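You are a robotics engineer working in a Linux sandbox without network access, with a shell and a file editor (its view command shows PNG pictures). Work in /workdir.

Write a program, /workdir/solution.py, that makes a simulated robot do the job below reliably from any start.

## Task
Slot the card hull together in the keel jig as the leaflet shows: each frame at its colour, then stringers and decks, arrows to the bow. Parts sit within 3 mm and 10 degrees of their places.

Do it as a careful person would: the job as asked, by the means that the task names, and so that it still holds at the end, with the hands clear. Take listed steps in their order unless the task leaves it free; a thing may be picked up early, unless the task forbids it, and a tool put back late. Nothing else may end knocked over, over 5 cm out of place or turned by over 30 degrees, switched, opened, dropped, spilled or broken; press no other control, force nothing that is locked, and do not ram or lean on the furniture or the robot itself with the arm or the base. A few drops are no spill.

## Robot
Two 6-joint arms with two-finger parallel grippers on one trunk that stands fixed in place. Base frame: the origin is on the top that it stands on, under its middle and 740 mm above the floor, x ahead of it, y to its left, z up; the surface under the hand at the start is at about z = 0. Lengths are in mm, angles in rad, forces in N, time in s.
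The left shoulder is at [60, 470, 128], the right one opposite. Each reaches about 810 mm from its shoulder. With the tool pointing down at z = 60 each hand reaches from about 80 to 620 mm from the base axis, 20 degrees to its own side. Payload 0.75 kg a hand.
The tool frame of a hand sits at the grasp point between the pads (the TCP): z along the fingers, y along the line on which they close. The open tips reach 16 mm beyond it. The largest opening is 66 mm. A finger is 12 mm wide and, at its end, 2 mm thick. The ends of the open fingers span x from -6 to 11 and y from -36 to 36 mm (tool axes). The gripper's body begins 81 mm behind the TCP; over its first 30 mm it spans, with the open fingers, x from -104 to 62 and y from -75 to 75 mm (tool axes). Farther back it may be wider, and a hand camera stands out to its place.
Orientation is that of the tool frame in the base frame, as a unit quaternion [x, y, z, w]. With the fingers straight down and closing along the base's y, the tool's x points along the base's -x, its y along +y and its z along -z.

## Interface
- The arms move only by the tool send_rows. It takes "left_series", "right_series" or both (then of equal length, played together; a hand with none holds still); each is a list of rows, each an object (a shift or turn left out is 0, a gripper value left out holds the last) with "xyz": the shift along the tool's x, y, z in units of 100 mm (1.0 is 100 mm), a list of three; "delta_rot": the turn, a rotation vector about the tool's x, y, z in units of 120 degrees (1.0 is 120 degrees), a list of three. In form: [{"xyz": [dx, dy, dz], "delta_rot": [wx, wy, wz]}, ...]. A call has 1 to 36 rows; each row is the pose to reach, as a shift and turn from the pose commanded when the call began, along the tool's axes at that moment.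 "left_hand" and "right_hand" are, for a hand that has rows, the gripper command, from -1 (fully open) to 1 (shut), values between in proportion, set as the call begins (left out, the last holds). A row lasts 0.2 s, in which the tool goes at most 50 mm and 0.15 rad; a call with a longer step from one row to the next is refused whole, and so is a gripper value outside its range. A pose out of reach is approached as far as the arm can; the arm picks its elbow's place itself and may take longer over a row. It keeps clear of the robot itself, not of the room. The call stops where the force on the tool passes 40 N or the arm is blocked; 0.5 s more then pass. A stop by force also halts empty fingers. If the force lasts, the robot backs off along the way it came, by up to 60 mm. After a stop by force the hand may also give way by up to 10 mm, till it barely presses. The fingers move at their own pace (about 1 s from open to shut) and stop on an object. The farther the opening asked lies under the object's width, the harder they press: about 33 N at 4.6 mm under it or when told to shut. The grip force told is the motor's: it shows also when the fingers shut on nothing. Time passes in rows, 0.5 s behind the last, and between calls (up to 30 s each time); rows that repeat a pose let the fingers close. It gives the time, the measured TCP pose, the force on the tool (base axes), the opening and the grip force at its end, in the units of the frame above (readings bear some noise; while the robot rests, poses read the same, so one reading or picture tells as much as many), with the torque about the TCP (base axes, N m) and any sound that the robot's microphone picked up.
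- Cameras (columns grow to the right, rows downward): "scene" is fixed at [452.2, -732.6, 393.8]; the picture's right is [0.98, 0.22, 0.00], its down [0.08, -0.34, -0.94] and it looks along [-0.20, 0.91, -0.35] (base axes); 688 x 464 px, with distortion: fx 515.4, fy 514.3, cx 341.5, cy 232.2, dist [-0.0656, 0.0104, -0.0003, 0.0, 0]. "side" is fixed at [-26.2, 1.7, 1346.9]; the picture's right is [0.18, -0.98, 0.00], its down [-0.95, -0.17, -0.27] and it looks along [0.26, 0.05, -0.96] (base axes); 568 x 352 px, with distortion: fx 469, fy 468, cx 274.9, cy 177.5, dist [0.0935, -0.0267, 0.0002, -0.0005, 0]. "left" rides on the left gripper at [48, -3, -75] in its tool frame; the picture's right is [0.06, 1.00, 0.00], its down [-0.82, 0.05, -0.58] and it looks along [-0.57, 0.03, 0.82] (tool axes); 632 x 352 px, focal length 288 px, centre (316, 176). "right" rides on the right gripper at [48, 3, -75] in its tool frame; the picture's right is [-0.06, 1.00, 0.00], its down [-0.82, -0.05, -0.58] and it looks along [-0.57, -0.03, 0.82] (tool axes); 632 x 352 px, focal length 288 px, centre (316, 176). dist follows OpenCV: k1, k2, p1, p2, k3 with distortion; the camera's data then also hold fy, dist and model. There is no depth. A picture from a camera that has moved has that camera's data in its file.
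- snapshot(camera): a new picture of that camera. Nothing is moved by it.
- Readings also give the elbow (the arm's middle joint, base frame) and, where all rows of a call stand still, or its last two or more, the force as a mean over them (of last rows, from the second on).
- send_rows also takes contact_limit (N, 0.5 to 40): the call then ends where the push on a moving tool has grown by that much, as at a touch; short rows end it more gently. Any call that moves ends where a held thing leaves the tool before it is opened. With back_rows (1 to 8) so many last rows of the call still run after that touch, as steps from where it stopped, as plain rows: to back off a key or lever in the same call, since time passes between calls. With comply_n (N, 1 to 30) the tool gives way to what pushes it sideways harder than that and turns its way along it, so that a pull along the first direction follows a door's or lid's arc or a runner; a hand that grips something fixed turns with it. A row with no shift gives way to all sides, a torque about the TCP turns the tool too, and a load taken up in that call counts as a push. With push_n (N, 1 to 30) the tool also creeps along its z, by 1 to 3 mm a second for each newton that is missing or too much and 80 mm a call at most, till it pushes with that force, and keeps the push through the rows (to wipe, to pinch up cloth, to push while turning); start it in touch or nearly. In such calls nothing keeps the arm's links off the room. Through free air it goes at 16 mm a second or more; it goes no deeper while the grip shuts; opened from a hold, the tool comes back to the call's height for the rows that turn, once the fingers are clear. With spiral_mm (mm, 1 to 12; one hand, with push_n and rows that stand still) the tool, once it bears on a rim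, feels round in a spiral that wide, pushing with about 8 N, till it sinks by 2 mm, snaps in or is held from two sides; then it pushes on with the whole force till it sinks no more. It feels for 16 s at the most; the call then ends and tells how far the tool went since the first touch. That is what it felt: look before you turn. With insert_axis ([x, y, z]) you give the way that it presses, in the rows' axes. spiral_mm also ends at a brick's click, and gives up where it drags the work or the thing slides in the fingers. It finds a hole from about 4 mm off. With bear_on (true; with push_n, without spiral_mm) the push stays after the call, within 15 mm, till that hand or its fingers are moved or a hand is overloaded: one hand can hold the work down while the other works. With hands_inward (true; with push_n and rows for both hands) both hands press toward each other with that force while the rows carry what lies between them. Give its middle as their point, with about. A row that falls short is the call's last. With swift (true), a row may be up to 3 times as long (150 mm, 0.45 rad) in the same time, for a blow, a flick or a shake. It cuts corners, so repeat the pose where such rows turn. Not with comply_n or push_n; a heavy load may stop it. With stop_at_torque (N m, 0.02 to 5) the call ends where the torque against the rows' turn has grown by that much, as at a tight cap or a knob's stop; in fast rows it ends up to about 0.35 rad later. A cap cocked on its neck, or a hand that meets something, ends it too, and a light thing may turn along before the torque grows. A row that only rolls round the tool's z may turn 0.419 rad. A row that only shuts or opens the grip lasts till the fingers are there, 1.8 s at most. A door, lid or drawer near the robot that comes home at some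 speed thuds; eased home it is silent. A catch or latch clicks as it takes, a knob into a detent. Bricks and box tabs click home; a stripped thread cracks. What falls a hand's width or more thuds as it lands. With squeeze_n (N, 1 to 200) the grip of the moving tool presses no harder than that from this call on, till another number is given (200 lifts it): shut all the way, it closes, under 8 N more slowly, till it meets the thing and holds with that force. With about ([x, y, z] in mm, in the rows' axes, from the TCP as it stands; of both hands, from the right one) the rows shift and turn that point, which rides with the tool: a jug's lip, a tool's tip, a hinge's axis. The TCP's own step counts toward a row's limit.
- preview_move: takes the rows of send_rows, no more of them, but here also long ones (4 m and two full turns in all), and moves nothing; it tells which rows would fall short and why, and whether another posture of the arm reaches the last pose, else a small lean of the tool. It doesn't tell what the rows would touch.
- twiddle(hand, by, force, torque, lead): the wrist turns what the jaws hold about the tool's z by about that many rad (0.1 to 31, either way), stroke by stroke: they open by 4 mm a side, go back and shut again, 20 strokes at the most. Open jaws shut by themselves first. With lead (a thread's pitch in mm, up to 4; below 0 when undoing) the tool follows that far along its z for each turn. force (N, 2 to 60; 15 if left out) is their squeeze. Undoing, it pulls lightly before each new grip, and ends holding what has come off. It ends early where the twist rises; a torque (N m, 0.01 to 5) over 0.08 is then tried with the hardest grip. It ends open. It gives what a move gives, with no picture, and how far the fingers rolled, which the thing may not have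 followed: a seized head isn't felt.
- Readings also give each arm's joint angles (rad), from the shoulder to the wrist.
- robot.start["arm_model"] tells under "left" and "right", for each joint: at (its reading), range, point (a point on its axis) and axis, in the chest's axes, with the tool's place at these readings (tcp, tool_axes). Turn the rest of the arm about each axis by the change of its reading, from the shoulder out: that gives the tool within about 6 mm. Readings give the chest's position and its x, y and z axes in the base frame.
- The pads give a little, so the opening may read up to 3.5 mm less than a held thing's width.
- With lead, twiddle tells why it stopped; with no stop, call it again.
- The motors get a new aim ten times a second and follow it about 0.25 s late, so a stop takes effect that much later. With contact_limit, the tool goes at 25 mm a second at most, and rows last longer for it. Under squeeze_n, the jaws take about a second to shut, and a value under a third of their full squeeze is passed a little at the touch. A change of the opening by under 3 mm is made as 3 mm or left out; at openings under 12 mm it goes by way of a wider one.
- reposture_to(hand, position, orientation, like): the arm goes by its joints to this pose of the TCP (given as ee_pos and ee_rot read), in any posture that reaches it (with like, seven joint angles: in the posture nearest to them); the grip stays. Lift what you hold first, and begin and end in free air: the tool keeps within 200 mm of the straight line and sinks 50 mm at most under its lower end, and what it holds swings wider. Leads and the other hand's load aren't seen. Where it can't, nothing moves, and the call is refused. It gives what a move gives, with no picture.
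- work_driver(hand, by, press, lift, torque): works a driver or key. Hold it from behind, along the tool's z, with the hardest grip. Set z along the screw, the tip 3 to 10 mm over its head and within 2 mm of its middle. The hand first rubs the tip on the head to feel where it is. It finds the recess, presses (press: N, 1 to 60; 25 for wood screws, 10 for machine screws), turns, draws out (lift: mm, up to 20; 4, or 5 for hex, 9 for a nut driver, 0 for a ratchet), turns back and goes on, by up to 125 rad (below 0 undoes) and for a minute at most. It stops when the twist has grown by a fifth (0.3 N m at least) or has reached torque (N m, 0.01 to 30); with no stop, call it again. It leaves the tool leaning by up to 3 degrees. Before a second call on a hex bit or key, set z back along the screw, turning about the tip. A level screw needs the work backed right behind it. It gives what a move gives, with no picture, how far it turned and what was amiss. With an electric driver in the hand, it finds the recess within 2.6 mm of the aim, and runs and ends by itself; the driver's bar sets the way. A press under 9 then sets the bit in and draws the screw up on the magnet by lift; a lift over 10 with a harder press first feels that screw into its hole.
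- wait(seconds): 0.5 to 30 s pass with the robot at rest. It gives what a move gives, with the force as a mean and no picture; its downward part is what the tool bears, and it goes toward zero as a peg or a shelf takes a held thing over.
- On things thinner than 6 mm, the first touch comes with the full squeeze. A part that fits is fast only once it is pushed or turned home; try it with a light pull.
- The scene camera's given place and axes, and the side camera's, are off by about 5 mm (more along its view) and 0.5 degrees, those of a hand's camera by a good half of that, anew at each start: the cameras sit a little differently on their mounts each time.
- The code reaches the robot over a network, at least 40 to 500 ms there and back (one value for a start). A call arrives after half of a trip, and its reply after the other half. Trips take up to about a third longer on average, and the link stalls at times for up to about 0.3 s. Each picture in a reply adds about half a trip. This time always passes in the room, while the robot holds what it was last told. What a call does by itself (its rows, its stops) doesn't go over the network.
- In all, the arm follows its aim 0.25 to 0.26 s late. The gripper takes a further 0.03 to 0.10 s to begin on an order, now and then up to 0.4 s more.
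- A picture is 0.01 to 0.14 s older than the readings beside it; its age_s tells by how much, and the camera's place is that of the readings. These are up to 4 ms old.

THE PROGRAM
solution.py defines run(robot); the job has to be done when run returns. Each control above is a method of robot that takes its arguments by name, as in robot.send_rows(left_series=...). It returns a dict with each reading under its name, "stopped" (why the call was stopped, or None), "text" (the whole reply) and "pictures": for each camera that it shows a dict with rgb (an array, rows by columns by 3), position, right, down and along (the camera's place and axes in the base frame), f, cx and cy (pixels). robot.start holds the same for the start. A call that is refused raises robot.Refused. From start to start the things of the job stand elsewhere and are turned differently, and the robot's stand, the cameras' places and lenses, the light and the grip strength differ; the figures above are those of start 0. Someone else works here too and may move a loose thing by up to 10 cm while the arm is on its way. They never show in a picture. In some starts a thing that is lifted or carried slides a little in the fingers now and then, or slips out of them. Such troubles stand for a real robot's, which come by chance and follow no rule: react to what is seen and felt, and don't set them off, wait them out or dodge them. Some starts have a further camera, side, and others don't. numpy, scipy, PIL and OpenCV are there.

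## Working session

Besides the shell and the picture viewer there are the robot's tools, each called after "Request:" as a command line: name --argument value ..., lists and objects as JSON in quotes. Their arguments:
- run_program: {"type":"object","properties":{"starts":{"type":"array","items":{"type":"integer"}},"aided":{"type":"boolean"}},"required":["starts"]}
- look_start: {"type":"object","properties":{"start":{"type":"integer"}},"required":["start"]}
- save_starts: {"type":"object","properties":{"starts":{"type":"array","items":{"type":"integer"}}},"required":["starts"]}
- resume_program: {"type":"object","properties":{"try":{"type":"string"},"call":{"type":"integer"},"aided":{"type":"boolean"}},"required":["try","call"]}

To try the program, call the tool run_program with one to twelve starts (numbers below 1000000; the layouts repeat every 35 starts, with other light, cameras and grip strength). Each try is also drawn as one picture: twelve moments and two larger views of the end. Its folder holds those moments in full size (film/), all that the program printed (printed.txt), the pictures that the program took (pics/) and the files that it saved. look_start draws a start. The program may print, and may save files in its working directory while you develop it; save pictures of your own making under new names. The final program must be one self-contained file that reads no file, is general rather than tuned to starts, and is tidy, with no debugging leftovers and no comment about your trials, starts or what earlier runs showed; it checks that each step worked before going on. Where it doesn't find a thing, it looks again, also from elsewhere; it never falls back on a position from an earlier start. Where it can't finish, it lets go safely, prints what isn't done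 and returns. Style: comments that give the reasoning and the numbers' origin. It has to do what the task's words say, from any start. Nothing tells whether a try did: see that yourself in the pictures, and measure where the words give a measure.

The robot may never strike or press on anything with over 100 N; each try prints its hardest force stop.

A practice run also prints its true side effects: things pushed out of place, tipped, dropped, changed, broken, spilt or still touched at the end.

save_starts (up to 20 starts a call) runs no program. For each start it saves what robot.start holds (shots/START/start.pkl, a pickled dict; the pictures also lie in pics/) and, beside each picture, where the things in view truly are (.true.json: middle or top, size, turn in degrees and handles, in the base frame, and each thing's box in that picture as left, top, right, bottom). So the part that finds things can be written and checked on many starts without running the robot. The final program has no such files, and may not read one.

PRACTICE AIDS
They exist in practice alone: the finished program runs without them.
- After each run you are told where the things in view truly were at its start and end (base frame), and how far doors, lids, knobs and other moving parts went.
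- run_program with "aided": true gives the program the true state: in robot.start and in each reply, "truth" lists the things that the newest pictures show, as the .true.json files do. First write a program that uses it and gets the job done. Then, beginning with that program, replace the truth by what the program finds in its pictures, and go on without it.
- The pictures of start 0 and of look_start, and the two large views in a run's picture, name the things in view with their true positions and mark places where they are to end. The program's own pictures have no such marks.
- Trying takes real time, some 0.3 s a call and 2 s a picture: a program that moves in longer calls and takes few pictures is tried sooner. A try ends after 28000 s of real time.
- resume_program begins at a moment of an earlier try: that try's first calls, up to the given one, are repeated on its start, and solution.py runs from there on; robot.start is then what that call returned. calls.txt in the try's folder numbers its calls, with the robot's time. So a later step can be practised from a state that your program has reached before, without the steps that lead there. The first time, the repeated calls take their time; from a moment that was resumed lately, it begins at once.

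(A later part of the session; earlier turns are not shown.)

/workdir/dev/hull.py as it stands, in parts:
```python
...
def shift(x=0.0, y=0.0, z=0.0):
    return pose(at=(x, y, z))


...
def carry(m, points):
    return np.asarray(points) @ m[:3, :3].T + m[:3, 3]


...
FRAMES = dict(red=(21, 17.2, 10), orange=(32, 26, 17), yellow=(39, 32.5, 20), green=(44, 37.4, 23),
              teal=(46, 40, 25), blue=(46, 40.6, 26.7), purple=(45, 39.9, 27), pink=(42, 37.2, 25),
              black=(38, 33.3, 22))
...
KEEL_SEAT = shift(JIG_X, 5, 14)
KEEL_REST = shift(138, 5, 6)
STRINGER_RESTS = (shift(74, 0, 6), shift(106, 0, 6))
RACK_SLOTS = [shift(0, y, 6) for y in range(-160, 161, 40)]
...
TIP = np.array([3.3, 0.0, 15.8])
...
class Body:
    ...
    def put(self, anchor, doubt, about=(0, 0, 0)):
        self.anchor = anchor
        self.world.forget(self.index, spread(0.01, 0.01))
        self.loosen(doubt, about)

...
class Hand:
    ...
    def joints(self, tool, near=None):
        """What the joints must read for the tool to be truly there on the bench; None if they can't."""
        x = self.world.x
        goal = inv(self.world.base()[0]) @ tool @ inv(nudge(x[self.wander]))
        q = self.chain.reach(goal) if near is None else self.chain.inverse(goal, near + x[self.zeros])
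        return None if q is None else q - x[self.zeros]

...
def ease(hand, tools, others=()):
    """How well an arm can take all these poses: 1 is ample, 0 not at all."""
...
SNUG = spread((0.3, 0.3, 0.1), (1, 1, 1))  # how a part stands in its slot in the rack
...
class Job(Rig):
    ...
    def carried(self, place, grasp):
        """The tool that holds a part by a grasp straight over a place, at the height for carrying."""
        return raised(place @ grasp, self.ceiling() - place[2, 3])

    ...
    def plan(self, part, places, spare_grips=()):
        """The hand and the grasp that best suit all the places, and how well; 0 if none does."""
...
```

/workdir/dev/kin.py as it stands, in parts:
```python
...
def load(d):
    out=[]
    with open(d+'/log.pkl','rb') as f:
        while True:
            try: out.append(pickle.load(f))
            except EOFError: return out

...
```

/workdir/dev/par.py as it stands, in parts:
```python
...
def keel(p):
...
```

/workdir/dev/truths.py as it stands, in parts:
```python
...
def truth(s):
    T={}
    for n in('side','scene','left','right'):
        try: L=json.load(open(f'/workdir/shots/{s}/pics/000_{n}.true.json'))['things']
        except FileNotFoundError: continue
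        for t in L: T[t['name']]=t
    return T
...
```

```bash
cd /workdir && cat src/c_view.py src/d_world.py
```

```text
# ---------------------------------------------------------------- pictures

NEAR = 8.0  # nothing nearer to a camera is drawn
# From the logarithms of red, green and blue to brightness and two hues. A shadow changes only the first.
HUES = np.array([[1, 1, 1], [1, -1, 0], [1, 1, -2]]) / np.sqrt([[3], [2], [6]])


def hues_of(rgb):
    return (np.log(np.add(rgb, 10.0)) @ HUES.T).astype(np.float32)


def cut_near(corners):
    kept = []
    for a, b in zip(corners, np.roll(corners, -1, 0)):
        if a[2] >= NEAR:
            kept.append(a)
        if (a[2] >= NEAR) != (b[2] >= NEAR):
            kept.append(a + (b - a) * (NEAR - a[2]) / (b[2] - a[2]))
    return np.array(kept)


def sample(image, pixels):
    return cv2.remap(image, pixels.astype(np.float32), None, cv2.INTER_LINEAR, borderMode=cv2.BORDER_REPLICATE)


class Picture:
    """A picture freed from its lens's distortion."""

    def __init__(self, data):
        self.focal, self.centre = data['f'], np.array([data['cx'], data['cy']]) - 0.5
        self.read = pose(from_quaternion(quaternion(np.array([data['right'], data['down'], data['along']]).T)),
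                         data['position'])
        self.rgb = np.ascontiguousarray(data['rgb'])
        if data.get('dist') is not None:
            lens, ideal = (np.array([[self.focal, 0, self.centre[0]], [0, fy, self.centre[1]], [0, 0, 1]])
                           for fy in (data.get('fy', self.focal), self.focal))
            self.rgb = cv2.undistort(self.rgb, lens, np.array(data['dist'], float), None, ideal)
        self.size = np.array(self.rgb.shape[1::-1])
        self.smooth = cv2.GaussianBlur(self.rgb.astype(np.float32), (0, 0), 0.6)
        self.hues = hues_of(self.smooth)

    def pixels(self, points):
        return self.focal * points[..., :2] / np.maximum(points[..., 2:], NEAR) + self.centre

    def slopes(self, points, normals):
        """How far the pictures of points move along the normals under a twist in the camera's axes."""
        j = self.focal / points[:, 2:] * np.c_[normals, -np.sum(normals * points[:, :2], 1) / points[:, 2]]
        return np.c_[j, np.cross(points, j)]

    def steps(self, pixels, normals, expected, reach):
        """The four likeliest steps of colour within reach along each normal: offsets and weights.

        expected holds the step that the model predicts, or zeros where it can't tell.
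        """
        t = np.arange(-reach - 1, reach + 1.01, 0.5)
        line = pixels[:, None] + t[:, None] * normals[:, None]
        beside = (normals[:, ::-1] * (1.2, -1.2))[:, None]
        colour = sum(sample(self.smooth, line + k * beside) for k in (-1, 0, 1)) / 3
        rise = colour[:, 4:] - colour[:, :-4]
        # Hue counts for more than brightness, which shadows change too.
        relative = rise / (cv2.blur(colour, (9, 1))[:, 2:-2] + 10) @ HUES.T * (0.5, 1.5, 1.5)
        expected = expected * (0.3, 1.5, 1.5)
        size, wanted = norm(relative, axis=2), norm(expected, axis=1, keepdims=True)
        likeness = np.einsum('nsk,nk->ns', relative, expected) / np.maximum(size * wanted, 1e-9)
        weight = np.where(wanted > 0.2, np.clip(1.2 * likeness + 0.3, 0, 1), 0.5) * size**2 / (size**2 + 0.12**2)
        height = norm(rise @ HUES.T * (0.7, 1.3, 1.3), axis=2)
        a, b, c = height[:, :-2], height[:, 1:-1], height[:, 2:]
        weight = np.where((b >= a) & (b > c), weight[:, 1:-1], 0)
        offset = t[3:-3] + np.clip(0.25 * (a - c) / np.minimum(a - 2 * b + c, -1e-9), -0.5, 0.5)
        best = np.argsort(-weight, 1)[:, :4]
        return np.take_along_axis(offset, best, 1), np.take_along_axis(weight, best, 1)


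def match(offsets, weights, width):
    """Shares each model edge out among the steps near it. Gives where it is drawn to, and how firmly."""
    share = weights * np.exp(-0.5 * (offsets / width) ** 2)
    total = share.sum(1)
    return (share * offsets).sum(1) / np.maximum(total, 1e-9), total / (total + 0.15)


class Drawing:
    """What a camera would see of some shapes: the face and its nearness (1 / depth) at each pixel."""

    def __init__(self, picture, camera, items):
        self.picture = picture
        self.items = [(shape, inv(camera) @ place) for shape, place in items]
        self.firsts = np.cumsum([0] + [len(shape.faces) for shape, _ in items])
        self.face = np.full(picture.size[::-1], -1, np.int32)
        self.near = np.zeros(picture.size[::-1], np.float32)
        for first, (shape, place) in zip(self.firsts, self.items):
            self.draw(first, shape, place)
        # The last entry of each table stands for the pixels that show nothing.
        lit = [shape.colours * (0.6 + 0.4 * np.clip(shape.normals @ place[2, :3], -0.3, 1))[:, None] for shape, place in items]
        self.hues = hues_of(np.vstack(lit + [(0, 0, 0)]))
        self.paints = np.array([paint for shape, _ in items for paint in shape.paints] + ['none'])
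        self.owner = np.r_[np.repeat(np.arange(len(items)), np.diff(self.firsts)), -1]

    def draw(self, first, shape, place):
        picture, heads = self.picture, shape.cuts[:-1]
        corners, normals = carry(place, shape.corners), shape.normals @ place[:3, :3].T
        planes, pixels = np.sum(normals * corners[heads], 1), picture.pixels(corners)
        nearest, farthest = np.minimum.reduceat(corners[:, 2], heads), np.maximum.reduceat(corners[:, 2], heads)
        inside = ((np.maximum.reduceat(pixels, heads) > 0) & (np.minimum.reduceat(pixels, heads) < picture.size)).all(1)
        xs, ys = (((np.arange(n) - c) / picture.focal).astype(np.float32) for n, c in zip(picture.size, picture.centre))
        for k in np.flatnonzero((planes < -0.5) & (farthest > NEAR) & (inside | (nearest < NEAR))):
            own = slice(*shape.cuts[k:k + 2])
            outline = pixels[own] if nearest[k] >= NEAR else picture.pixels(cut_near(corners[own]))
            x0, y0 = np.maximum(outline.min(0), 0).astype(int)
            x1, y1 = np.minimum(outline.max(0) + 2, picture.size).astype(int)
            if x1 <= x0 or y1 <= y0:
                continue
            mask = np.zeros((y1 - y0, x1 - x0), np.uint8)
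            cv2.fillPoly(mask, [np.round((outline - (x0, y0)) * 16).astype(np.int32)], 1, shift=4)
            a, b, c = (normals[k] / (planes[k] + shape.lifts[k])).tolist()
            near = np.minimum(a * xs[x0:x1] + (b * ys[y0:y1, None] + c), 1 / max(float(nearest[k]) - 2, NEAR))
            mask = mask.view(bool) & (near > self.near[y0:y1, x0:x1])
            np.copyto(self.near[y0:y1, x0:x1], near, where=mask)
            self.face[y0:y1, x0:x1][mask] = first + k

    def surface(self, pitch):
        """Pixels on a grid that show a known paint: their faces, and their points in the camera's axes."""
        rows, columns = np.nonzero((self.paints != 'none')[self.face[::pitch, ::pitch]])
        rows, columns = rows * pitch, columns * pitch
        rays = np.c_[(np.c_[columns, rows] - self.picture.centre) / self.picture.focal, np.ones(len(rows))]
        return self.face[rows, columns], rays / self.near[rows, columns, None]

    def edges(self, index, pitch=5.0):
        """Points on the visible edges of one item: in its own axes, as pixels, with the edges' normals
        in the picture, the steps of colour to expect there and the number of points on the same edge."""
        (shape, place), picture = self.items[index], self.picture
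        a, b = carry(place, shape.starts), carry(place, shape.ends)
        normals = shape.normals[shape.between]
        facing = np.sum(normals @ place[:3, :3].T * a[:, None], 2) < 0
        marked = (np.sum(normals[:, 0] * normals[:, 1], 1) < 0.8) | (shape.between[:, 0] == shape.between[:, 1])
        shown = np.flatnonzero(((facing[:, 0] != facing[:, 1]) | (facing[:, 0] & marked))
                               & (np.maximum(a[:, 2], b[:, 2]) > NEAR))
        a, b = a[shown], b[shown]
        depth = b[:, 2:] - a[:, 2:]
        cut = a + (b - a) * (NEAR - a[:, 2:]) / np.where(np.abs(depth) < 1e-9, 1e-9, depth)
        a, b = np.where(a[:, 2:] < NEAR, cut, a), np.where(b[:, 2:] < NEAR, cut, b)
        start, run = picture.pixels(a), picture.pixels(b) - picture.pixels(a)
        length = norm(run, axis=1)
        count = np.where(length < 3.5, 0, np.maximum(1, (length - 2) // pitch)).astype(int)
        i = np.repeat(np.arange(len(shown)), count)
        along = (np.arange(len(i)) - np.repeat(np.cumsum(count) - count, count) + 0.5) / count[i]
        pixels = start[i] + run[i] * along[:, None]
        inside = ((pixels > 3) & (pixels < picture.size - 4)).all(1)
        i, along, pixels = i[inside], along[inside], pixels[inside]
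        across = run[i, ::-1] * (-1, 1) / length[i, None]
        along = along / b[i, 2] / (along / b[i, 2] + (1 - along) / a[i, 2])  # from the picture into space
        points = a[i] + (b - a)[i] * along[:, None]
        # An edge shows if one of its own faces lies beside it, and nothing nearer on the other side.
        sides = [tuple(np.round(pixels + k * across).astype(int).T[::-1]) for k in (-1.6, 1.6)]
        left, right = (self.face[side] for side in sides)
        own = [(shape.between[shown[i]] + self.firsts[index] == face[:, None]).any(1) for face in (left, right)]
        behind = [self.near[side] < 1 / (0.97 * points[:, 2] - 2) for side in sides]
        seen = (left != right) & (own[0] | own[1]) & (own[0] | behind[0]) & (own[1] | behind[1])
        told = (self.paints[left] != 'none') & (self.paints[right] != 'none') & (self.paints[left] != self.paints[right])
        expected = (self.hues[right] - self.hues[left]) * told[:, None]
        fellows = np.bincount(i[seen], minlength=len(shown))[i]
        return [v[seen] for v in (carry(inv(place), points), pixels, across, expected, fellows)]


# ---------------------------------------------------------------- the filter

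class Body:
    """A shape whose pose the filter keeps: on the bench or, if it has a holder, in that hand or body."""

    def __init__(self, world, name, shape):
        self.world, self.name, self.shape = world, name, shape
        self.index = world.reserve(np.ones(6))
        self.anchor = self.holder = None  # no anchor: its place isn't known
        self.rest = 0.0                   # the height of what it lies on before it is set in

    def put(self, anchor, doubt, about=(0, 0, 0)):
        self.anchor = anchor
        self.world.forget(self.index, spread(0.01, 0.01))
        self.loosen(doubt, about)

    def loosen(self, doubt, about=(0, 0, 0)):
        """Allows that it has shifted, or turned about one of its points, since it was last seen."""
        spreading = adjoint(shift(*about)) * doubt
        self.world.covariance[np.ix_(self.index, self.index)] += spreading @ spreading.T

    def own(self):
        return self.anchor @ nudge(self.world.x[self.index])

    def locate(self):
        """Its pose on the bench, and the twist that each of the filter's states gives that."""
        frame, slopes = self.holder.locate() if self.holder else (np.eye(4), self.world.blank())
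        place = frame @ self.own()
        slopes[:, self.index] = adjoint(place)
        return place, slopes

    @property
    def place(self):
        return self.locate()[0]


class FixedCamera:
    def __init__(self, world, picture):
        self.world, self.read = world, picture.read
        self.index = world.reserve(spread((5, 5, 10), 0.5))  # as far off as the task says

    def camera(self):
        base, slopes = self.world.base()
        place = base @ self.read @ nudge(self.world.x[self.index])
        slopes[:, self.index] = adjoint(place)
        return place, slopes


def climb(score, covariance, random, counts, keep=25):
    """The best twist under a Gaussian prior, by drawing ever closer round the best draws.

    score(twists, stage) rates many twists at once; it should judge more sharply at later stages.
    """
    values, axes = np.linalg.eigh(covariance)
    scale = axes * np.sqrt(np.maximum(values, 0))
    best, scatter = np.zeros((1, 6)), 1.3 * np.eye(6)
    for stage, count in enumerate(counts):
        draws = best[random.integers(len(best), size=count)] + random.normal(size=(count, 6)) @ scatter
        draws[:len(best)] = best
        marks = score(draws @ scale.T, stage) - 0.003 * np.sum(draws**2, 1)
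        best = draws[np.argsort(-marks)[:keep]]
        scatter = 0.5 * np.linalg.cholesky(np.cov(best.T) + 1e-5 * np.eye(6)).T
    return scale @ best[0]


def least_steps(slopes, covariance):
    """The least unlikely steps of the state that bring about each of six twists."""
    gain = covariance @ slopes.T
    return gain @ inv(slopes @ gain + 1e-10 * np.eye(6))


class World:
    """What is known of the bench, the arms and the parts: one state x with its covariance."""

    def __init__(self):
        self.x, self.covariance = np.zeros(0), np.zeros((0, 0))
        self.random = np.random.default_rng(0)
        self.hands, self.parts = [], []
        # The search for the bench starts in the middle of what both arms reach, and is wide.
        self.stand, self.index = shift(350, 50), self.reserve(spread((60, 80, 1), (0.15, 0.15, 4)))
        self.bench = Body(self, 'bench', bench_shape())
        self.bench.put(np.eye(4), np.zeros(6))
        self.edges = []  # what the last fit found of each body in each picture

    def reserve(self, doubt):
        first, count = len(self.x), len(doubt)
        self.x, self.covariance = np.pad(self.x, (0, count)), np.pad(self.covariance, (0, count))
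        index = np.arange(first, first + count)
        self.forget(index, doubt)
        return index

    def forget(self, index, doubt, kept=0.0):
        """Lets states fade to zero, where they have the given doubt; kept is the share that stays."""
        self.x[index] *= kept
        self.covariance[index] *= kept
        self.covariance[:, index] *= kept
        self.unsettle(index, doubt * np.sqrt(1 - kept**2))

    def unsettle(self, index, doubt):
        self.covariance[index, index] += doubt**2

    def blank(self):
        return np.zeros((6, len(self.x)))

    def base(self):
        """The robot's base in the bench frame, and its slopes."""
        slopes = self.blank()
        slopes[:, self.index] = -np.eye(6)
        return inv(self.stand @ nudge(self.x[self.index])), slopes

    def bodies(self):
        return [self.bench] + [part for part in self.parts if part.anchor is not None]

    def screens(self, viewer):
        return [item for hand in self.hands for item in hand.screens(hand is not viewer)]

    def draw(self, picture, viewer, extra=(), without=None):
        items = [(body.shape, body.place) for body in self.bodies() if body is not without]
        return Drawing(picture, viewer.camera()[0], items + list(extra) + self.screens(viewer))

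    def relative(self, body, camera):
        """A body's pose in a camera's axes, and the slopes of that."""
        (place, slopes), back = body.locate(), inv(camera[0])
        return back @ place, adjoint(back) @ (slopes - camera[1])

    def lock(self, picture, viewer):
        """Brings the model roughly onto a picture that it is far from, by the hues of whole faces."""
        camera = viewer.camera()
        drawing = Drawing(picture, camera[0], [(body.shape, body.place) for body in self.bodies()])
        faces, points = drawing.surface(4)
        # The table's far reaches are left out: the model knows nothing of what stands there.
        near = (np.abs(carry(camera[0], points)[:, :2] + (25, 0)) < (215, 400)).all(1)
        chosen = self.random.permutation(np.flatnonzero(near))[:700]
        if len(chosen) < 100:
            return
        points, wanted = points[chosen].astype(np.float32), (drawing.hues[faces[chosen]] * (0.3, 1, 1)).astype(np.float32)
        free = (Drawing(picture, camera[0], self.screens(viewer)).face < 0).astype(np.float32)[..., None]
        free[[0, -1]] = free[:, [0, -1]] = 0
        blurs = (7, 5, 3.5, 2.5, 2, 1.5, 1.5)
        layers = {b: cv2.GaussianBlur(np.dstack([picture.hues * np.float32((0.3, 1, 1)) * free, free]), (0, 0), b)
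                  for b in set(blurs)}

        def likeness(twists, stage):
            v, w = (part[:, None].astype(np.float32) for part in (twists[:, :3], twists[:, 3:]))
            step = v + np.cross(w, points)
            seen = sample(layers[blurs[stage]], picture.pixels(points + step + np.cross(w, step) / 2))
            weight = seen[..., 3:]
            seen, total = seen[..., :3] / np.maximum(weight, 0.05), weight.sum(1, keepdims=True) + 1
            a, b = (c - np.sum(weight * c, 1, keepdims=True) / total for c in (seen, wanted))
            ab, aa, bb = (np.sum(weight * c, (1, 2)) for c in (a * b, a * a, b * b))
            return ab / np.sqrt(aa * bb + 1e-6) * np.minimum(1, total.ravel() / 250)

        slopes = self.relative(self.bench, camera)[1]
        twist = climb(likeness, slopes @ self.covariance @ slopes.T, self.random, (1500, 600, 400, 400, 300, 300, 300))
        self.x += least_steps(slopes, self.covariance) @ twist

    def measure(self, views, bodies, covariance, widest):
        """Seeks steps of colour across the model's edges, each body's as far as it is in doubt."""
        found = []
        for picture, viewer in views:
            drawing, camera = self.draw(picture, viewer), viewer.camera()
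            for index, body in enumerate(self.bodies()):
                if body not in bodies or not len(body.shape.edges) or not len((edges := drawing.edges(index))[0]):
                    continue
                points, pixels, normals, expected, fellows = edges
                place, slopes = self.relative(body, camera)
                rows = picture.slopes(carry(place, points), normals)
                doubt = np.sqrt(np.sum(rows @ (slopes @ covariance @ slopes.T) * rows, 1))
                reach = int(np.clip(3 * np.percentile(doubt, 80) + 3, 3, widest))
                offsets, weights = picture.steps(pixels, normals, expected, reach)
                # Points on one edge share its error in the model, so many count little more than a few.
                found.append(dict(picture=picture, viewer=viewer, body=body, points=points, pixels=pixels,
                                  normals=normals, offsets=offsets, weights=weights, worth=1 / (1 + fellows / 10),
                                  rows=rows, slopes=slopes, doubt=doubt))
        return found

    def search(self, found, covariance):
        """Moves the first body, and all that goes with it, to where most edges meet a step."""
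        if sum(len(f['rows']) for f in found) < 8:
            return
        lead = found[0]['slopes']
        steps = least_steps(lead, covariance)
        rows = np.vstack([f['rows'] @ (f['slopes'] @ steps) for f in found]).astype(np.float32)
        offsets, weights, worth, doubt = (np.concatenate([f[key] for f in found]).astype(np.float32)
                                          for key in ('offsets', 'weights', 'worth', 'doubt'))
        some = self.random.choice(len(rows), min(len(rows), 250), replace=False, p=worth / worth.sum())
        rows, offsets, weights = rows[some], offsets[some].T, weights[some].T
        widths = np.geomspace(np.clip(0.5 * np.median(doubt), 1, 3), 0.8, 5).tolist()

        def met(twists, stage):
            moved = twists.astype(np.float32) @ rows.T
            return np.max([w / (1 + ((o - moved) / widths[stage]) ** 2) for o, w in zip(offsets, weights)], 0).mean(1)

        self.x += steps @ climb(met, lead @ covariance @ lead.T, self.random, (1200, 500, 300, 300, 300))

    def refine(self, found, prior, widths):
        """Gauss-Newton steps on the edges and the prior. Gives the covariance that results."""
        known = information = inv(self.covariance)
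        for width in widths:
            information, pull = known.copy(), known @ (prior - self.x)
            for f in found:
                place, slopes = self.relative(f['body'], f['viewer'].camera())
                points = carry(place, f['points'])
                gone = np.sum((f['picture'].pixels(points) - f['pixels']) * f['normals'], 1)
                miss, firm = match(f['offsets'] - gone[:, None], f['weights'], width)
                f['support'] = np.average(firm, weights=f['worth'])
                rows = f['picture'].slopes(points, f['normals'])
                weighted = rows.T * firm * f['worth'] / width**2
                information += slopes.T @ (weighted @ rows) @ slopes
                pull += slopes.T @ (weighted @ miss)
            self.x += solve(information, pull)
        return inv(information)

    def fit(self, views, doubtful, far):
        """Moves the state onto some pictures. Gives the covariance that goes with it, and the edges."""
        prior, covariance, fixed = self.x.copy(), self.covariance, []
        steady = [body for body in self.bodies() if body not in doubtful and body.holder is None]
        for picture, viewer in views:
            if far:
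                self.lock(picture, viewer)
                slopes = self.relative(self.bench, viewer.camera())[1]
                covariance = inv(inv(covariance) + slopes.T @ np.diag(spread(6, 1) ** -2) @ slopes)
            found = self.measure([(picture, viewer)], steady, covariance, 14)
            self.search(found, covariance)
            fixed += self.measure([(picture, viewer)], steady, covariance, 5) if far else found
            covariance = self.refine(fixed, prior, (1.5, 1.5, 1, 1))
        # The doubtful bodies are sought one by one, once the rest is in place, in all pictures at once.
        for body in doubtful:
            riders = [rider for rider in self.bodies() if rider.holder is body and rider not in doubtful]
            self.search(self.measure(views, [body] + riders, covariance, 24), covariance)
        found = self.measure(views, self.bodies(), covariance, 4)
        return self.refine(found, prior, (1.5, 1.2, 1, 0.8, 0.8, 0.8)), found

    def support(self, body, fewest=12, unseen=0.0):
        """The share of a body's edge points that the last fit bore out, in the picture that did it worst."""
        return min([f['support'] for f in self.edges if f['body'] is body and len(f['rows']) >= fewest], default=unseen)

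    def see(self, views, doubtful=(), far=False):
        """Takes pictures in, each with its viewer, and tells if they fitted.

        A true fit bears out 55 to 80 % of the edges and a false one under half, so a poor fit is tried
        again from farther off and the best is kept. A glimpse of the bench is too little to judge by.
        """
        prior, fits = self.x, []
        for attempt in range(4):
            self.x = prior.copy()
            covariance, self.edges = self.fit(views, doubtful, far or attempt > 1)
            fits.append((self.support(self.bench, 80, unseen=0.0 if attempt else 1.0), self.x, covariance, self.edges))
            if fits[-1][0] > 0.55:
                break
        support, self.x, covariance, self.edges = max(fits, key=lambda fit: fit[0])
        if support < 0.35:
            self.x = prior
            return False
        self.covariance = (covariance + covariance.T) / 2
        return True

    def seek(self, views, part, guesses, about=(0, 0, 0), least=0.42, enough=0.55, also=()):
        """Fits a part from guesses at its pose, each with its doubt, and tells if the best one is borne out.

        Wrong fits reach a support of about 0.35. The first fit that has enough of it is taken.
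        """
        fits = [(least, part.anchor, self.x, self.covariance)]  # as it was
        for guess, doubt in guesses:
            self.x, self.covariance = fits[0][2].copy(), fits[0][3].copy()
            part.put(guess, doubt, about)
            merit = self.see(views, [*also, part]) * self.support(part)
            if merit > fits[0][0]:
                fits.append((merit, guess, self.x, self.covariance))
            if merit > enough:
                break
        _, part.anchor, self.x, self.covariance = max(fits, key=lambda fit: fit[0])
        return len(fits) > 1
```

```bash
cd /workdir && cat src/h_find.py dev/wrap.py dev/t6.py dev/rep.py; cat build.sh mkdev.sh; ls runs dev; df -h /workdir | tail -1
```

```text
# ---------------------------------------------------------------- finding parts by colour

def tinted(picture, drawing):
    """The picture's hues, less the light's and the camera's cast, as the bench's known paints show it."""
    known = np.isin(drawing.paints, ('mat', 'wood'))[drawing.face]
    if known.sum() < 500:
        return picture.hues
    return picture.hues - np.median(picture.hues[known] - drawing.hues[drawing.face[known]], 0).astype(np.float32)


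def unlike(hues, paint, shades=(1, 0.7)):
    """The squared distance of hues from a paint in the likeliest shade. Strong colours scatter more."""
    wanted = hues_of(np.outer(shades, PAINT[paint]))
    scatter = np.r_[0.45, np.full(2, 0.06 + 0.11 * norm(wanted[0, 1:]))].astype(np.float32)
    return np.min([np.sum(((hues - shaded) / scatter) ** 2, -1) for shaded in wanted], 0)


def rack_colours(world, views):
    """The frames' colours along the rack, from pictures of it: each colour is given out once."""
    shapes, seen = [frame_shape(colour) for colour in ('red', 'blue')], [[] for _ in RACK_SLOTS]
    for picture, viewer in views:
        # What a slot shows with the narrowest frames in the rack as well as with the widest is its own frame.
        drawings = [world.draw(picture, viewer, [(shape, slot) for slot in RACK_SLOTS]) for shape in shapes]
        hues = tinted(picture, drawings[1])
        for k, pixels in enumerate(seen):
            own = np.all([drawing.owner[drawing.face] == len(world.bodies()) + k for drawing in drawings], 0)
            pixels.append(hues[cv2.erode(own.astype(np.uint8), np.ones((3, 3))) > 0])
    seen = [np.vstack(pixels) for pixels in seen]
    if min(map(len, seen)) < 20:
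        return None
    costs = [[np.log1p(unlike(pixels, colour, (1, 0.7, 0.5, 0.35))).mean() for colour in FRAMES] for pixels in seen]
    return [list(FRAMES)[k] for k in linear_sum_assignment(costs)[1]]


def probes(shape, random):
    """Points on a part's upper faces with the paint that each should show, and points round the part.

    Each paint gets as many points as it has area, within 12 to 60, so that a knob counts too.
    """
    upper = [k for k, normal in enumerate(shape.normals) if normal[2] > 0.9]
    flat = random.uniform(shape.corners[:, :2].min(0) - 9, shape.corners[:, :2].max(0) + 9, (1500, 2))
    depth = np.array([[cv2.pointPolygonTest(shape.faces[k][:, :2].astype(np.float32), tuple(p), True) for p in flat]
                      for k in upper])
    on = {}
    for i, k in enumerate(upper):
        if shape.paints[k] not in ('none', 'ink'):
            bare = flat[(depth[i] > 0.7) & (depth[i + 1:] < -2).all(0)]
            on[shape.paints[k]] = np.insert(bare[:max(12, min(60, len(bare) // 10))], 2, shape.faces[k][0, 2], 1)
    return on, np.insert(flat[(depth[0] < -2) & (depth[0] > -9)][:60], 2, shape.faces[upper[0]][0, 2], 1)


def spot(world, picture, viewer, part, within):
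    """The likeliest pose of a part that stands or lies the right way up, and its score from 0 to 1.

    within(points) tells which places on the bench come into question.
    """
    random, camera = world.random, viewer.camera()[0]
    on, around = probes(part.shape, random)
    drawing = world.draw(picture, viewer, without=part)
    hues, hidden = tinted(picture, drawing), drawing.owner[drawing.face] > 0
    hidden[[0, -1]] = hidden[:, [0, -1]] = True
    likes = [np.where(hidden, 0, np.exp(-0.25 * unlike(hues, paint))).astype(np.float32) for paint in on]
    # The main paint must not go on round the part; where that can't be seen, it counts half.
    tests = list(zip(likes, on.values())) + [(np.where(hidden, 0.5, 1 - likes[0]).astype(np.float32), around)]
    inside = tests[0][1]
    rows, columns = np.nonzero(likes[0] > 0.4)
    rays = np.c_[(np.c_[columns, rows] - picture.centre) / picture.focal, np.ones(len(rows))] @ camera[:3, :3].T
    spots = camera[:3, 3] + rays * ((part.rest + inside[0, 2] - camera[2, 3]) / np.minimum(rays[:, 2], -1e-3))[:, None]
    spots = np.unique(np.round(spots[within(spots)] / 3), axis=0) @ (3, 3j, 0)  # the plane as complex numbers
    if len(spots) < 20:
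        return None, 0.0

    def share(layer, points):
        flat = at[:, None] + np.exp(1j * yaw)[:, None] * (points @ (1, 1j, 0))
        laid = np.dstack([flat.real, flat.imag, np.broadcast_to(part.rest + points[:, 2], flat.shape)])
        return sample(layer, picture.pixels(carry(inv(camera), laid))).mean(1)

    # Each first guess lays some point of the part on a pixel of its paint, turned any way. The best breed.
    yaw = random.uniform(-np.pi, np.pi, 6000)
    at = random.choice(spots, len(yaw)) - np.exp(1j * yaw) * random.choice(inside @ (1, 1j, 0), len(yaw))
    for size in (8, 6, 4, 3, 2, 1.5, 1, 0):
        shares = [share(*test) for test in tests]
        score = (shares[0] + shares[-1] - 1) * (0.5 + 0.5 * shares[-2])
        best = np.tile(np.argsort(-score)[:80], 12)
        noise = random.normal(size=(3, len(best))) * size * (np.arange(len(best)) >= 80)
        at, yaw = at[best] + noise[0] + 1j * noise[1], yaw[best] + noise[2] / np.abs(inside[:, :2]).max()
    return shift(at[0].real, at[0].imag, part.rest) @ turn(z=np.degrees(yaw[0])), score.max()


def arrow_contrast(world, view, deck, yaw):
    """How much darker than the deck beside it a picture is where the arrow is, were the deck turned by yaw.

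    The arrow gives 0.6 to 1.5 and bare card under 0.15. None if that place doesn't show.
    """
    (picture, viewer), drawing = view, world.draw(*view)
    points = np.array([(x, deck.keys[0, 1] + y, 4) for x in (0, -7, 7) for y in (10, 11.5)])
    pixels = picture.pixels(carry(inv(viewer.camera()[0]) @ deck.place @ deck.spun(yaw), points))
    columns, rows = np.round(pixels).astype(int).T
    if (pixels < 1).any() or (pixels > picture.size - 2).any():
        return None
    faces = drawing.face[rows, columns]
    if (drawing.owner[faces] != world.bodies().index(deck)).any() or (drawing.paints[faces] == 'block').any():
        return None
    light = np.log(sample(picture.smooth, pixels[None])[0].max(1) + 10).reshape(3, 2).mean(1)
    return light[1:].min() - light[0]
"""Development wrapper: logs, overlays, checkpoints."""
import sys, time, pickle, os, traceback, glob
import numpy as np, cv2
from kin import Log
np.set_printoptions(suppress=True, linewidth=220, precision=1)
def overlay(H,picture,world,viewer,sc=2):
    found=world.measure([(picture,viewer)],world.bodies(),world.covariance,3)
    im=cv2.resize(np.ascontiguousarray(picture.rgb[:,:,::-1]),None,fx=sc,fy=sc,interpolation=cv2.INTER_CUBIC)
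    for f in found:
        r,w=H.match(f['offsets'],f['weights'],0.8)
        for p,n,k in zip(f['pixels'],f['normals'],w):
            c=(0,255,0) if k>0.5 else (255,0,255)
            t=np.array([n[1],-n[0]])*1.2; a=((p+t+0.5)*sc-0.5)*16; b=((p-t+0.5)*sc-0.5)*16
            cv2.line(im,tuple(a.astype(int).tolist()),tuple(b.astype(int).tolist()),c,1,cv2.LINE_AA,4)
    return im
def d6(H,a,b):
    d=H.difference(a,b); return np.r_[d[:3],np.degrees(d[3:])]
def plain(v): return isinstance(v,(np.ndarray,float,int,bool,type(None),str))
def state_of(job):
    w=job.world
    return dict(x=w.x.copy(),cov=w.covariance.copy(),stand=w.stand,
        hands=[{k:v for k,v in vars(h).items() if plain(v) and k!='cache'} for h in job.hands],
        parts=[(dict(anchor=p.anchor,hint=p.hint,rest=p.rest,source=p.source,shelf=p.shelf,across=p.across),p.holder and p.holder.name) for p in job.parts])
def restore(job,s):
    w=job.world; w.x=s['x'].copy(); w.covariance=s['cov'].copy(); w.stand=s['stand']
    for h,d in zip(job.hands,s['hands']): vars(h).update(d); h.cache=None
    for p,(d,hn) in zip(job.parts,s['parts']):
        d={k:v for k,v in d.items() if k!='seat'}; vars(p).update(d); p.holder=next((h for h in job.hands+job.parts if h.name==hn),None)
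def instrument(H, save=True):
    S=dict(t=0,n=0,pic=0,deep=0)
    call0=H.Rig.call
    def call(self,control,**k):
        S['job']=self
        r=call0(self,control,**k); S['t']=r['time']; S['n']+=1; S['r']=r
        if r['stopped'] or 'out of reach' in r['text']: print('   !!',control,r['stopped'] or 'out of reach')
        for line in r['text'].split('\n'):
            if 'sound' in line or 'thud' in line or 'click' in line: print('   !!',line[:200])
        return r
    H.Rig.call=call
    follow0=H.Rig.follow
    def follow(self,hand,path,*a,**k):
        w=self.world; want=w.base()[0]@hand.chain.forward(path[-1]+w.x[hand.zeros])[0]@H.nudge(w.x[hand.wander])
        try: follow0(self,hand,path,*a,**k)
        finally:
            print(f"  {S['t']:6.1f} c{S['n']+S['pic']} {hand.name[0]} {len(path):2} to {want[:3,3]} miss {d6(H,want,hand.tool)} open {hand.opening} grip {S['r'][hand.name+'_grip_force']} F {np.round(S['r'][hand.name+'_force'])}")
    H.Rig.follow=follow
    view0=H.Rig.view
    def view(self,hand):
        S['pic']+=1; S['job']=self; v=view0(self,hand); v[0].no=S['pic']; return v
    H.Rig.view=view
    def tally(w,b): return ' '.join(f"{f['support']:.2f}/{len(f['rows'])}" for f in w.edges if f['body'] is b)
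    def where(b):
        d=d6(H,S['job'].seat(b),b.place)
        return f"off {d}" if np.linalg.norm(d[:2])<30 else f"at {b.place[:3,3]} {H.heading(b.place):.1f}"
    def keep(w,views):
        if save:
            os.makedirs('ov',exist_ok=True)
            for p,v in views: cv2.imwrite(f"ov/{getattr(p,'no',0):03}_{getattr(v,'name','fixed')}.jpg",overlay(H,p,w,v),[1,85])
    see0=H.World.see
    def see(self,views,doubtful=(),far=False):
        before=[v.camera()[0] for p,v in views]; B=[(b,b.own()) for b in doubtful]; t0=time.process_time()
        ok=see0(self,views,doubtful,far)
        msg=f"      see {' '.join(str(getattr(p,'no',0))+getattr(v,'name','fixed')[0] for p,v in views)} {'' if ok else 'FAILED '}{tally(self,self.bench)} {time.process_time()-t0:.1f}s"
        for (p,v),c in zip(views,before):
            if hasattr(v,'mount'): d=d6(H,c@H.inv(v.mount),v.tool); msg+=f" ({np.linalg.norm(d[:3]):.1f} {np.linalg.norm(d[3:]):.1f})"
        for b,o in B: msg+=f" | {b.name.split()[0]} {tally(self,b)} by {d6(H,np.eye(4),H.inv(o)@b.own())} {where(b)}" if b is B[-1][0] else f" | hull {d6(H,H.KEEL_SEAT,b.place)[[0,1,2,4]]}"
        print(msg)
        if not S['deep']: keep(self,views)
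        return ok
    H.World.see=see
    seek0=H.World.seek
    def seek(self,views,part,guesses,*a,**k):
        if save: S['log'].note('seek',dict(no=[getattr(p,'no',0) for p,v in views],part=part.name,guesses=guesses,a=a,state=state_of(S['job']))) if len(views) else 0
        S['deep']+=1
        try: ok=seek0(self,views,part,guesses,*a,**k)
        finally: S['deep']-=1
        if not ok: print('      SEEK FAILED',part.name)
        elif k.get('enough'): print('      -> ',where(part))
        keep(self,views); return ok
    H.World.seek=seek
    spot0=H.spot
    def spot(world,picture,viewer,part,within,*a,**k):
        m,sc=spot0(world,picture,viewer,part,within,*a,**k)
        print(f"      spot {part.name} {sc:.2f}",*(() if m is None else (m[:3,3],round(H.heading(m))))); return m,sc
    H.Job.build.__globals__['spot']=spot
    arrow0=H.Job.heed_arrow
    def arrow(self,views,part):
        if part in self.decks: print('      arrow',[[None if (c:=H.arrow_contrast(self.world,v,part,y)) is None else round(float(c),2) for y in (0,180)] for v in views])
        r=arrow0(self,views,part)
        if r: print('      TURNED ROUND')
        return r
    H.Job.heed_arrow=arrow
    for name in 'take pick set_in let_go fit_in locate inspect pass_on feel_in recover finish retrieve hand_over lay_down press put_back'.split():
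        if hasattr(H.Job,name):
            def mk(f,name):
                def g(self,*a,**k):
                    S['job']=self
                    if name in('fit_in','set_in','recover','locate') and save and S['n']:
                        os.makedirs('ck',exist_ok=True); pickle.dump((state_of(self),dict(S,job=None,log=None,r=None)),open(f"ck/{S['n']+S['pic']}.pkl",'wb'))
                    print(name.upper(),f"[c{S['n']+S['pic']}]",*[getattr(x,'name','') for x in a],*[f"grasp {H.carry(x,H.TIP)} z {x[:3,2].round(2).tolist()}" for x in a if isinstance(x,np.ndarray) and x.shape==(4,4)],flush=True)
                    return f(self,*a,**k)
                return g
            setattr(H.Job,name,mk(getattr(H.Job,name),name))
    init0=H.Trouble.__init__
    def init(self,*a): print('TROUBLE',*a); init0(self,*a)
    H.Trouble.__init__=init
    return S
def main(H,robot):
    S=instrument(H); t0=time.time(); c0=time.process_time(); log=S['log']=Log(robot)
    try:
        if robot.start['time']>0.5:   # resumed: /workdir/dev/resume.txt names the folder and the call
            folder,call=open('/workdir/dev/resume.txt').read().split()[:2]
            now=log.start; log.start=pickle.load(open(f'{folder}/log.pkl','rb'))[2]
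            if log.start['time']>0.5: log.start=pickle.load(open(f'{folder}/first.pkl','rb'))
            pickle.dump(log.start,open('first.pkl','wb'))
            st,s=pickle.load(open(f'{folder}/ck/{call}.pkl','rb')); S.update(t=s['t'],n=s['n'],pic=s['pic'])
            def begin(job):
                restore(job,st); S['job']=job
                for p in job.parts[1:]:
                    if p.holder is None and job.seated(p): p.pass_to(job.keel,H.spread(.2,.4))
                if os.path.exists('/workdir/dev/trial.py'): exec(open('/workdir/dev/trial.py').read(),dict(vars(H),job=job,S=S,robot=log))
            H.Job.begin=begin
        elif os.path.exists('/workdir/dev/trial0.py'):
            job=S['job']=H.Job(log); job.begin(); exec(open('/workdir/dev/trial0.py').read(),dict(vars(H),job=job,S=S,robot=log)); raise SystemExit
        H.run(log)
    except SystemExit: pass
    except Exception: traceback.print_exc(file=sys.stdout)
    job=S['job']; B=H.inv(job.world.base()[0])
    for p in job.parts:
        if p.anchor is not None:
            c=p.shape.corners; print('END',p.name,H.carry(B@p.place,(c.min(0)+c.max(0))/2),'off',d6(H,job.seat(p),p.place))
    print('real',round(time.time()-t0),'cpu',round(time.process_time()-c0),'sim',S['t'])
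# planning only: which hand/grasp for each part in the 35 layouts
from hull import *; import pickle,time,sys; from truths import truth
np.set_printoptions(suppress=True,linewidth=220,precision=1)
class R: start=pickle.load(open('../shots/0/start.pkl','rb'))
seen=set()
for s in map(int,sys.argv[1:]):
    T=truth(s); bx,by=T['black frame']['centre'][:2]
    J=Job(R); w=J.world; w.stand=shift(bx,by); print('start',s,'bench',bx,by)
    cols='blue yellow pink red black green purple orange teal'.split()
    J.keel.put(KEEL_REST,SNUG)
    for c,f in zip(FRAMES,J.frames): f.put(RACK_SLOTS[cols.index(c)],SNUG)
    for f,r in zip(J.stringers,STRINGER_RESTS): f.put(r,SNUG)
    for d in J.decks: t=T[d.name]; d.put(shift(t['centre'][0]-bx,t['centre'][1]-by)@turn(z=t['yaw']+90),SNUG)
    def say(p,places,spare=()):
        m,h,g=J.plan(p,places,spare); tools=[t for a in places for t in(a@g,J.carried(a,g))]
        if not m: return 0,'NONE'
        return m,f'{h.name[0]} ease {ease(h,tools):.2f} y {carry(g,TIP)[1]:.0f} across {np.abs(g[:3,1]).argmax()} lean {np.degrees(np.arccos(-g[2,2])):.0f} elbow {min(h.joints(t)[2] for t in tools):.2f}'
    for p in (J.parts if (bx,by) not in seen else J.decks):
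        seat=KEEL_SEAT@p.seat; a=say(p,[p.place,seat])[1]
        if a=='NONE':
            level=-by
            spots=[shift(0,y,SHELF)@turn(z=yaw) for y in (level,level+40,level-40) if abs(y)<130 for yaw in (0,180,90,-90)]
            pl=[(say(p,[p.place,sh],p.spare_grips),say(p,[sh,seat])) for sh in spots]
            b=max(pl,key=lambda x:min(x[0][0],x[1][0]))
            a+=' | '+b[0][1]+' | '+b[1][1]+f' at {T[p.name]["centre"][:2]}'
        e=float(a.split()[2]) if not a.startswith('NONE') else 0
        if e<0.7: print(f'   {p.name:14}',a,flush=True)
    seen.add((bx,by))
# replay helpers
import sys; sys.path.insert(0,'/workdir/dev')
import hull as H, wrap, pickle, numpy as np, cv2, os
from hull import *
from kin import load
class Run:
    def __init__(s,folder):
        s.folder=folder; s.L=L=load(folder); s.start=L[0][2]
        if s.start['time']>0.5: s.start=pickle.load(open(folder+'/first.pkl','rb'))
        s.snaps=[r['pictures'][k['camera']] for n,k,r in L if n=='snapshot']; s.names=[k['camera'] for n,k,r in L if n=='snapshot']
        s.seeks=[r for n,k,r in L if n=='note' and k=='seek']
        s.off=0
        if L[0][2]['time']>0.5 and s.seeks:
            k=0
            for n,kk,r in L:
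                if n=='snapshot': k+=1
                if n=='note' and kk=='seek': s.off=max(r['no'])-k; break
        class R: start=s.start
        s.job=Job(R)
    def setup(s,seek):
        wrap.restore(s.job,seek['state']); J=s.job
        views=[(Picture(s.snaps[i-1-s.off]),next(h for h in J.hands if h.name==s.names[i-1-s.off])) for i in seek['no']]
        return J,views,next(p for p in J.parts if p.name==seek['part'])
def d6(a,b): return wrap.d6(H,a,b)
#!/bin/sh
cat /workdir/src/[a-z]_*.py > /workdir/dev/hull.py
#!/bin/sh
# solution.py = the program + a logging wrapper (development only)
/workdir/build.sh
{ cat /workdir/dev/hull.py; cat <<'X'


import sys, types; sys.path.insert(0, '/workdir/dev'); import wrap; cv2.setNumThreads(1)
_H = types.SimpleNamespace(**globals())
def run(robot): wrap.main(_H, robot)
X
} > /workdir/solution.py
dev:
__pycache__
armerr.py
ba0.py
ba1.py
dbg.py
fing.py
fing2.py
fing3.py
fitplay.py
fitshape.py
fr.py
fr2.py
hull.py
jl.py
kin.py
m.py
par.py
pic.py
rect.py
rect2.py
rep.py
res.py
resume.txt
t1.py
t2.py
t3.py
t4.py
t5.py
t6.py
t7.py
t8.py
trial0_preview.py
trial0_squeeze.py
truths.py
vis.py
wrap.py

runs:
003_start0
004_start13
005_start0
005_start13
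005_start5
006_start0
006_start13
006_start5
007_start0
007_start13
007_start30
007_start5
008_start5
009_start0
009_start13
010_start5
011_start5
012_start5
013_start0
013_start1
013_start11
013_start12
013_start17
013_start2
013_start29
013_start3
013_start30
013_start32
013_start5
013_start7
/dev/vda        252G  6.7G   75G   9% /
```

```bash
cd /workdir && cat dev/truths.py | head -30; cat > dev/t9.py <<'E'
# best elbow per part and arm in the 6 bench positions
from hull import *; import pickle,time,sys; from truths import truth
np.set_printoptions(suppress=True,linewidth=220,precision=1)
class R: start=pickle.load(open('../shots/0/start.pkl','rb'))
from collections import Counter
print(Counter(tuple(np.round(truth(s)['black frame']['centre'][:2])) for s in range(35)))
for bx,by in itertools.product((335,385),(20,70,120)):
    J=Job(R); w=J.world; w.stand=shift(bx,by); print('bench',bx,by)
    cols='blue yellow pink red black green purple orange teal'.split()
    J.keel.put(KEEL_REST,SNUG)
    for c,f in zip(FRAMES,J.frames): f.put(RACK_SLOTS[cols.index(c)],SNUG)
    for f,r in zip(J.stringers,STRINGER_RESTS): f.put(r,SNUG)
    for p in J.parts[:12]:
        places=[p.place,KEEL_SEAT@p.seat]
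        m,h,g=J.plan(p,places); tools=[t for a in places for t in(a@g,J.carried(a,g))]
        if not m: print('   ',p.name,'NONE'); continue
        el=[h.joints(t)[2] for t in tools]
        if min(el)<0.95: print(f'   {p.name:14} {h.name[0]} ease {ease(h,tools):.2f} y {carry(g,TIP)[1]:.0f} lean {np.degrees(np.arccos(-g[2,2])):.0f} z {g[:3,2].round(2).tolist()} elbow',np.round(el,2).tolist())
E
cd dev && python3 t9.py
```

```text
import json,numpy as np
def truth(s):
    T={}
    for n in('side','scene','left','right'):
        try: L=json.load(open(f'/workdir/shots/{s}/pics/000_{n}.true.json'))['things']
        except FileNotFoundError: continue
        for t in L: T[t['name']]=t
    return T
if __name__=='__main__':
    for s in range(35):
        T=truth(s); o=np.array(T['black frame']['centre'][:2])
        print(s,o,*[f"{d} {(np.array(T[d+' deck']['centre'][:2])-o).astype(int)} {T[d+' deck']['yaw']:.0f}" if d+' deck' in T else d+' ?' for d in('bow','fore','middle','stern')],sep=' | ')
Counter({(np.float64(335.0), np.float64(20.0)): 12, (np.float64(385.0), np.float64(70.0)): 8, (np.float64(385.0), np.float64(20.0)): 8, (np.float64(335.0), np.float64(70.0)): 3, (np.float64(335.0), np.float64(120.0)): 3, (np.float64(385.0), np.float64(120.0)): 1})
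bench 335 20
   keel           l ease 0.39 y 82 lean 0 z [0.0, 0.0, -1.0] elbow [0.96, 0.71, 1.83, 1.69]
   red frame      l ease 0.97 y 0 lean 20 z [0.34, 0.0, -0.94] elbow [1.14, 0.94, 2.16, 2.02]
   yellow frame   r ease 0.65 y 0 lean 20 z [0.34, 0.0, -0.94] elbow [1.74, 1.59, 0.82, 0.54]
   purple frame   l ease 0.73 y 0 lean 20 z [0.34, 0.0, -0.94] elbow [1.74, 1.59, 0.87, 0.61]
   black frame    r ease 0.97 y 0 lean 20 z [0.34, 0.0, -0.94] elbow [1.14, 0.94, 2.15, 2.01]
   far stringer   l ease 0.89 y 42 lean 0 z [0.0, 0.0, -1.0] elbow [1.07, 0.88, 1.36, 1.28]
   near stringer  l ease 0.62 y 42 lean 0 z [0.0, 0.0, -1.0] elbow [0.89, 0.65, 1.44, 1.37]
bench 335 70
   keel           l ease 0.42 y 40 lean 0 z [0.0, 0.0, -1.0] elbow [1.01, 0.77, 1.86, 1.72]
   yellow frame   l ease 0.77 y 0 lean 20 z [0.34, 0.0, -0.94] elbow [0.91, 0.64, 2.04, 1.9]
   black frame    r ease 0.54 y 0 lean 30 z [0.5, 0.0, -0.87] elbow [0.86, 0.6, 2.0, 1.88]
   far stringer   l ease 0.89 y 0 lean 0 z [0.0, 0.0, -1.0] elbow [1.11, 0.94, 1.4, 1.33]
   near stringer  l ease 0.68 y 0 lean 0 z [0.0, 0.0, -1.0] elbow [0.94, 0.72, 1.48, 1.41]
bench 335 120
   keel           l ease 0.44 y -2 lean 0 z [0.0, 0.0, -1.0] elbow [1.05, 0.82, 1.89, 1.75]
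   blue frame     r ease 0.96 y 0 lean 20 z [0.34, 0.0, -0.94] elbow [1.47, 1.32, 1.05, 0.86]
   black frame    l ease 0.92 y 0 lean 20 z [0.34, 0.0, -0.94] elbow [1.82, 1.67, 1.01, 0.8]
bench 385 20
   keel           l ease 0.41 y 124 lean 10 z [0.0, -0.17, -0.98] elbow [0.99, 0.75, 1.99, 1.85]
   red frame      l ease 0.86 y 0 lean 20 z [0.34, 0.0, -0.94] elbow [0.98, 0.74, 2.11, 1.97]
   yellow frame   r ease 0.51 y 0 lean 25 z [0.42, 0.0, -0.91] elbow [1.68, 1.53, 0.79, 0.48]
   purple frame   l ease 0.60 y 0 lean 25 z [0.42, 0.0, -0.91] elbow [1.68, 1.53, 0.83, 0.56]
   black frame    r ease 0.86 y 0 lean 20 z [0.34, 0.0, -0.94] elbow [0.98, 0.74, 2.09, 1.95]
   far stringer   l ease 0.58 y 42 lean 0 z [0.0, 0.0, -1.0] elbow [0.81, 0.53, 1.27, 1.19]
   near stringer  l ease 0.44 y 42 lean 10 z [0.0, -0.17, -0.98] elbow [0.79, 0.5, 1.54, 1.47]
bench 385 70
   keel           l ease 0.45 y 124 lean 0 z [0.0, 0.0, -1.0] elbow [1.07, 0.85, 2.05, 1.91]
   yellow frame   l ease 0.58 y 0 lean 30 z [0.5, 0.0, -0.87] elbow [0.89, 0.64, 2.05, 1.92]
   black frame    r ease 0.32 y 0 lean 35 z [0.57, 0.0, -0.82] elbow [0.77, 0.47, 1.99, 1.88]
   far stringer   l ease 0.89 y 42 lean 0 z [0.0, 0.0, -1.0] elbow [1.11, 0.94, 1.52, 1.45]
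   near stringer  l ease 0.64 y 42 lean 0 z [0.0, 0.0, -1.0] elbow [0.91, 0.68, 1.62, 1.55]
bench 385 120
   keel           l ease 0.36 y 40 lean 0 z [0.0, 0.0, -1.0] elbow [0.92, 0.64, 1.94, 1.8]
   yellow frame   l ease 0.97 y 0 lean 20 z [0.34, 0.0, -0.94] elbow [1.12, 0.92, 2.16, 2.02]
   blue frame     r ease 0.88 y 0 lean 20 z [0.34, 0.0, -0.94] elbow [1.35, 1.18, 0.98, 0.76]
   black frame    l ease 0.82 y 0 lean 20 z [0.34, 0.0, -0.94] elbow [1.7, 1.55, 0.93, 0.7]
   near stringer  l ease 0.69 y 0 lean 0 z [0.0, 0.0, -1.0] elbow [0.96, 0.74, 1.65, 1.58]
```

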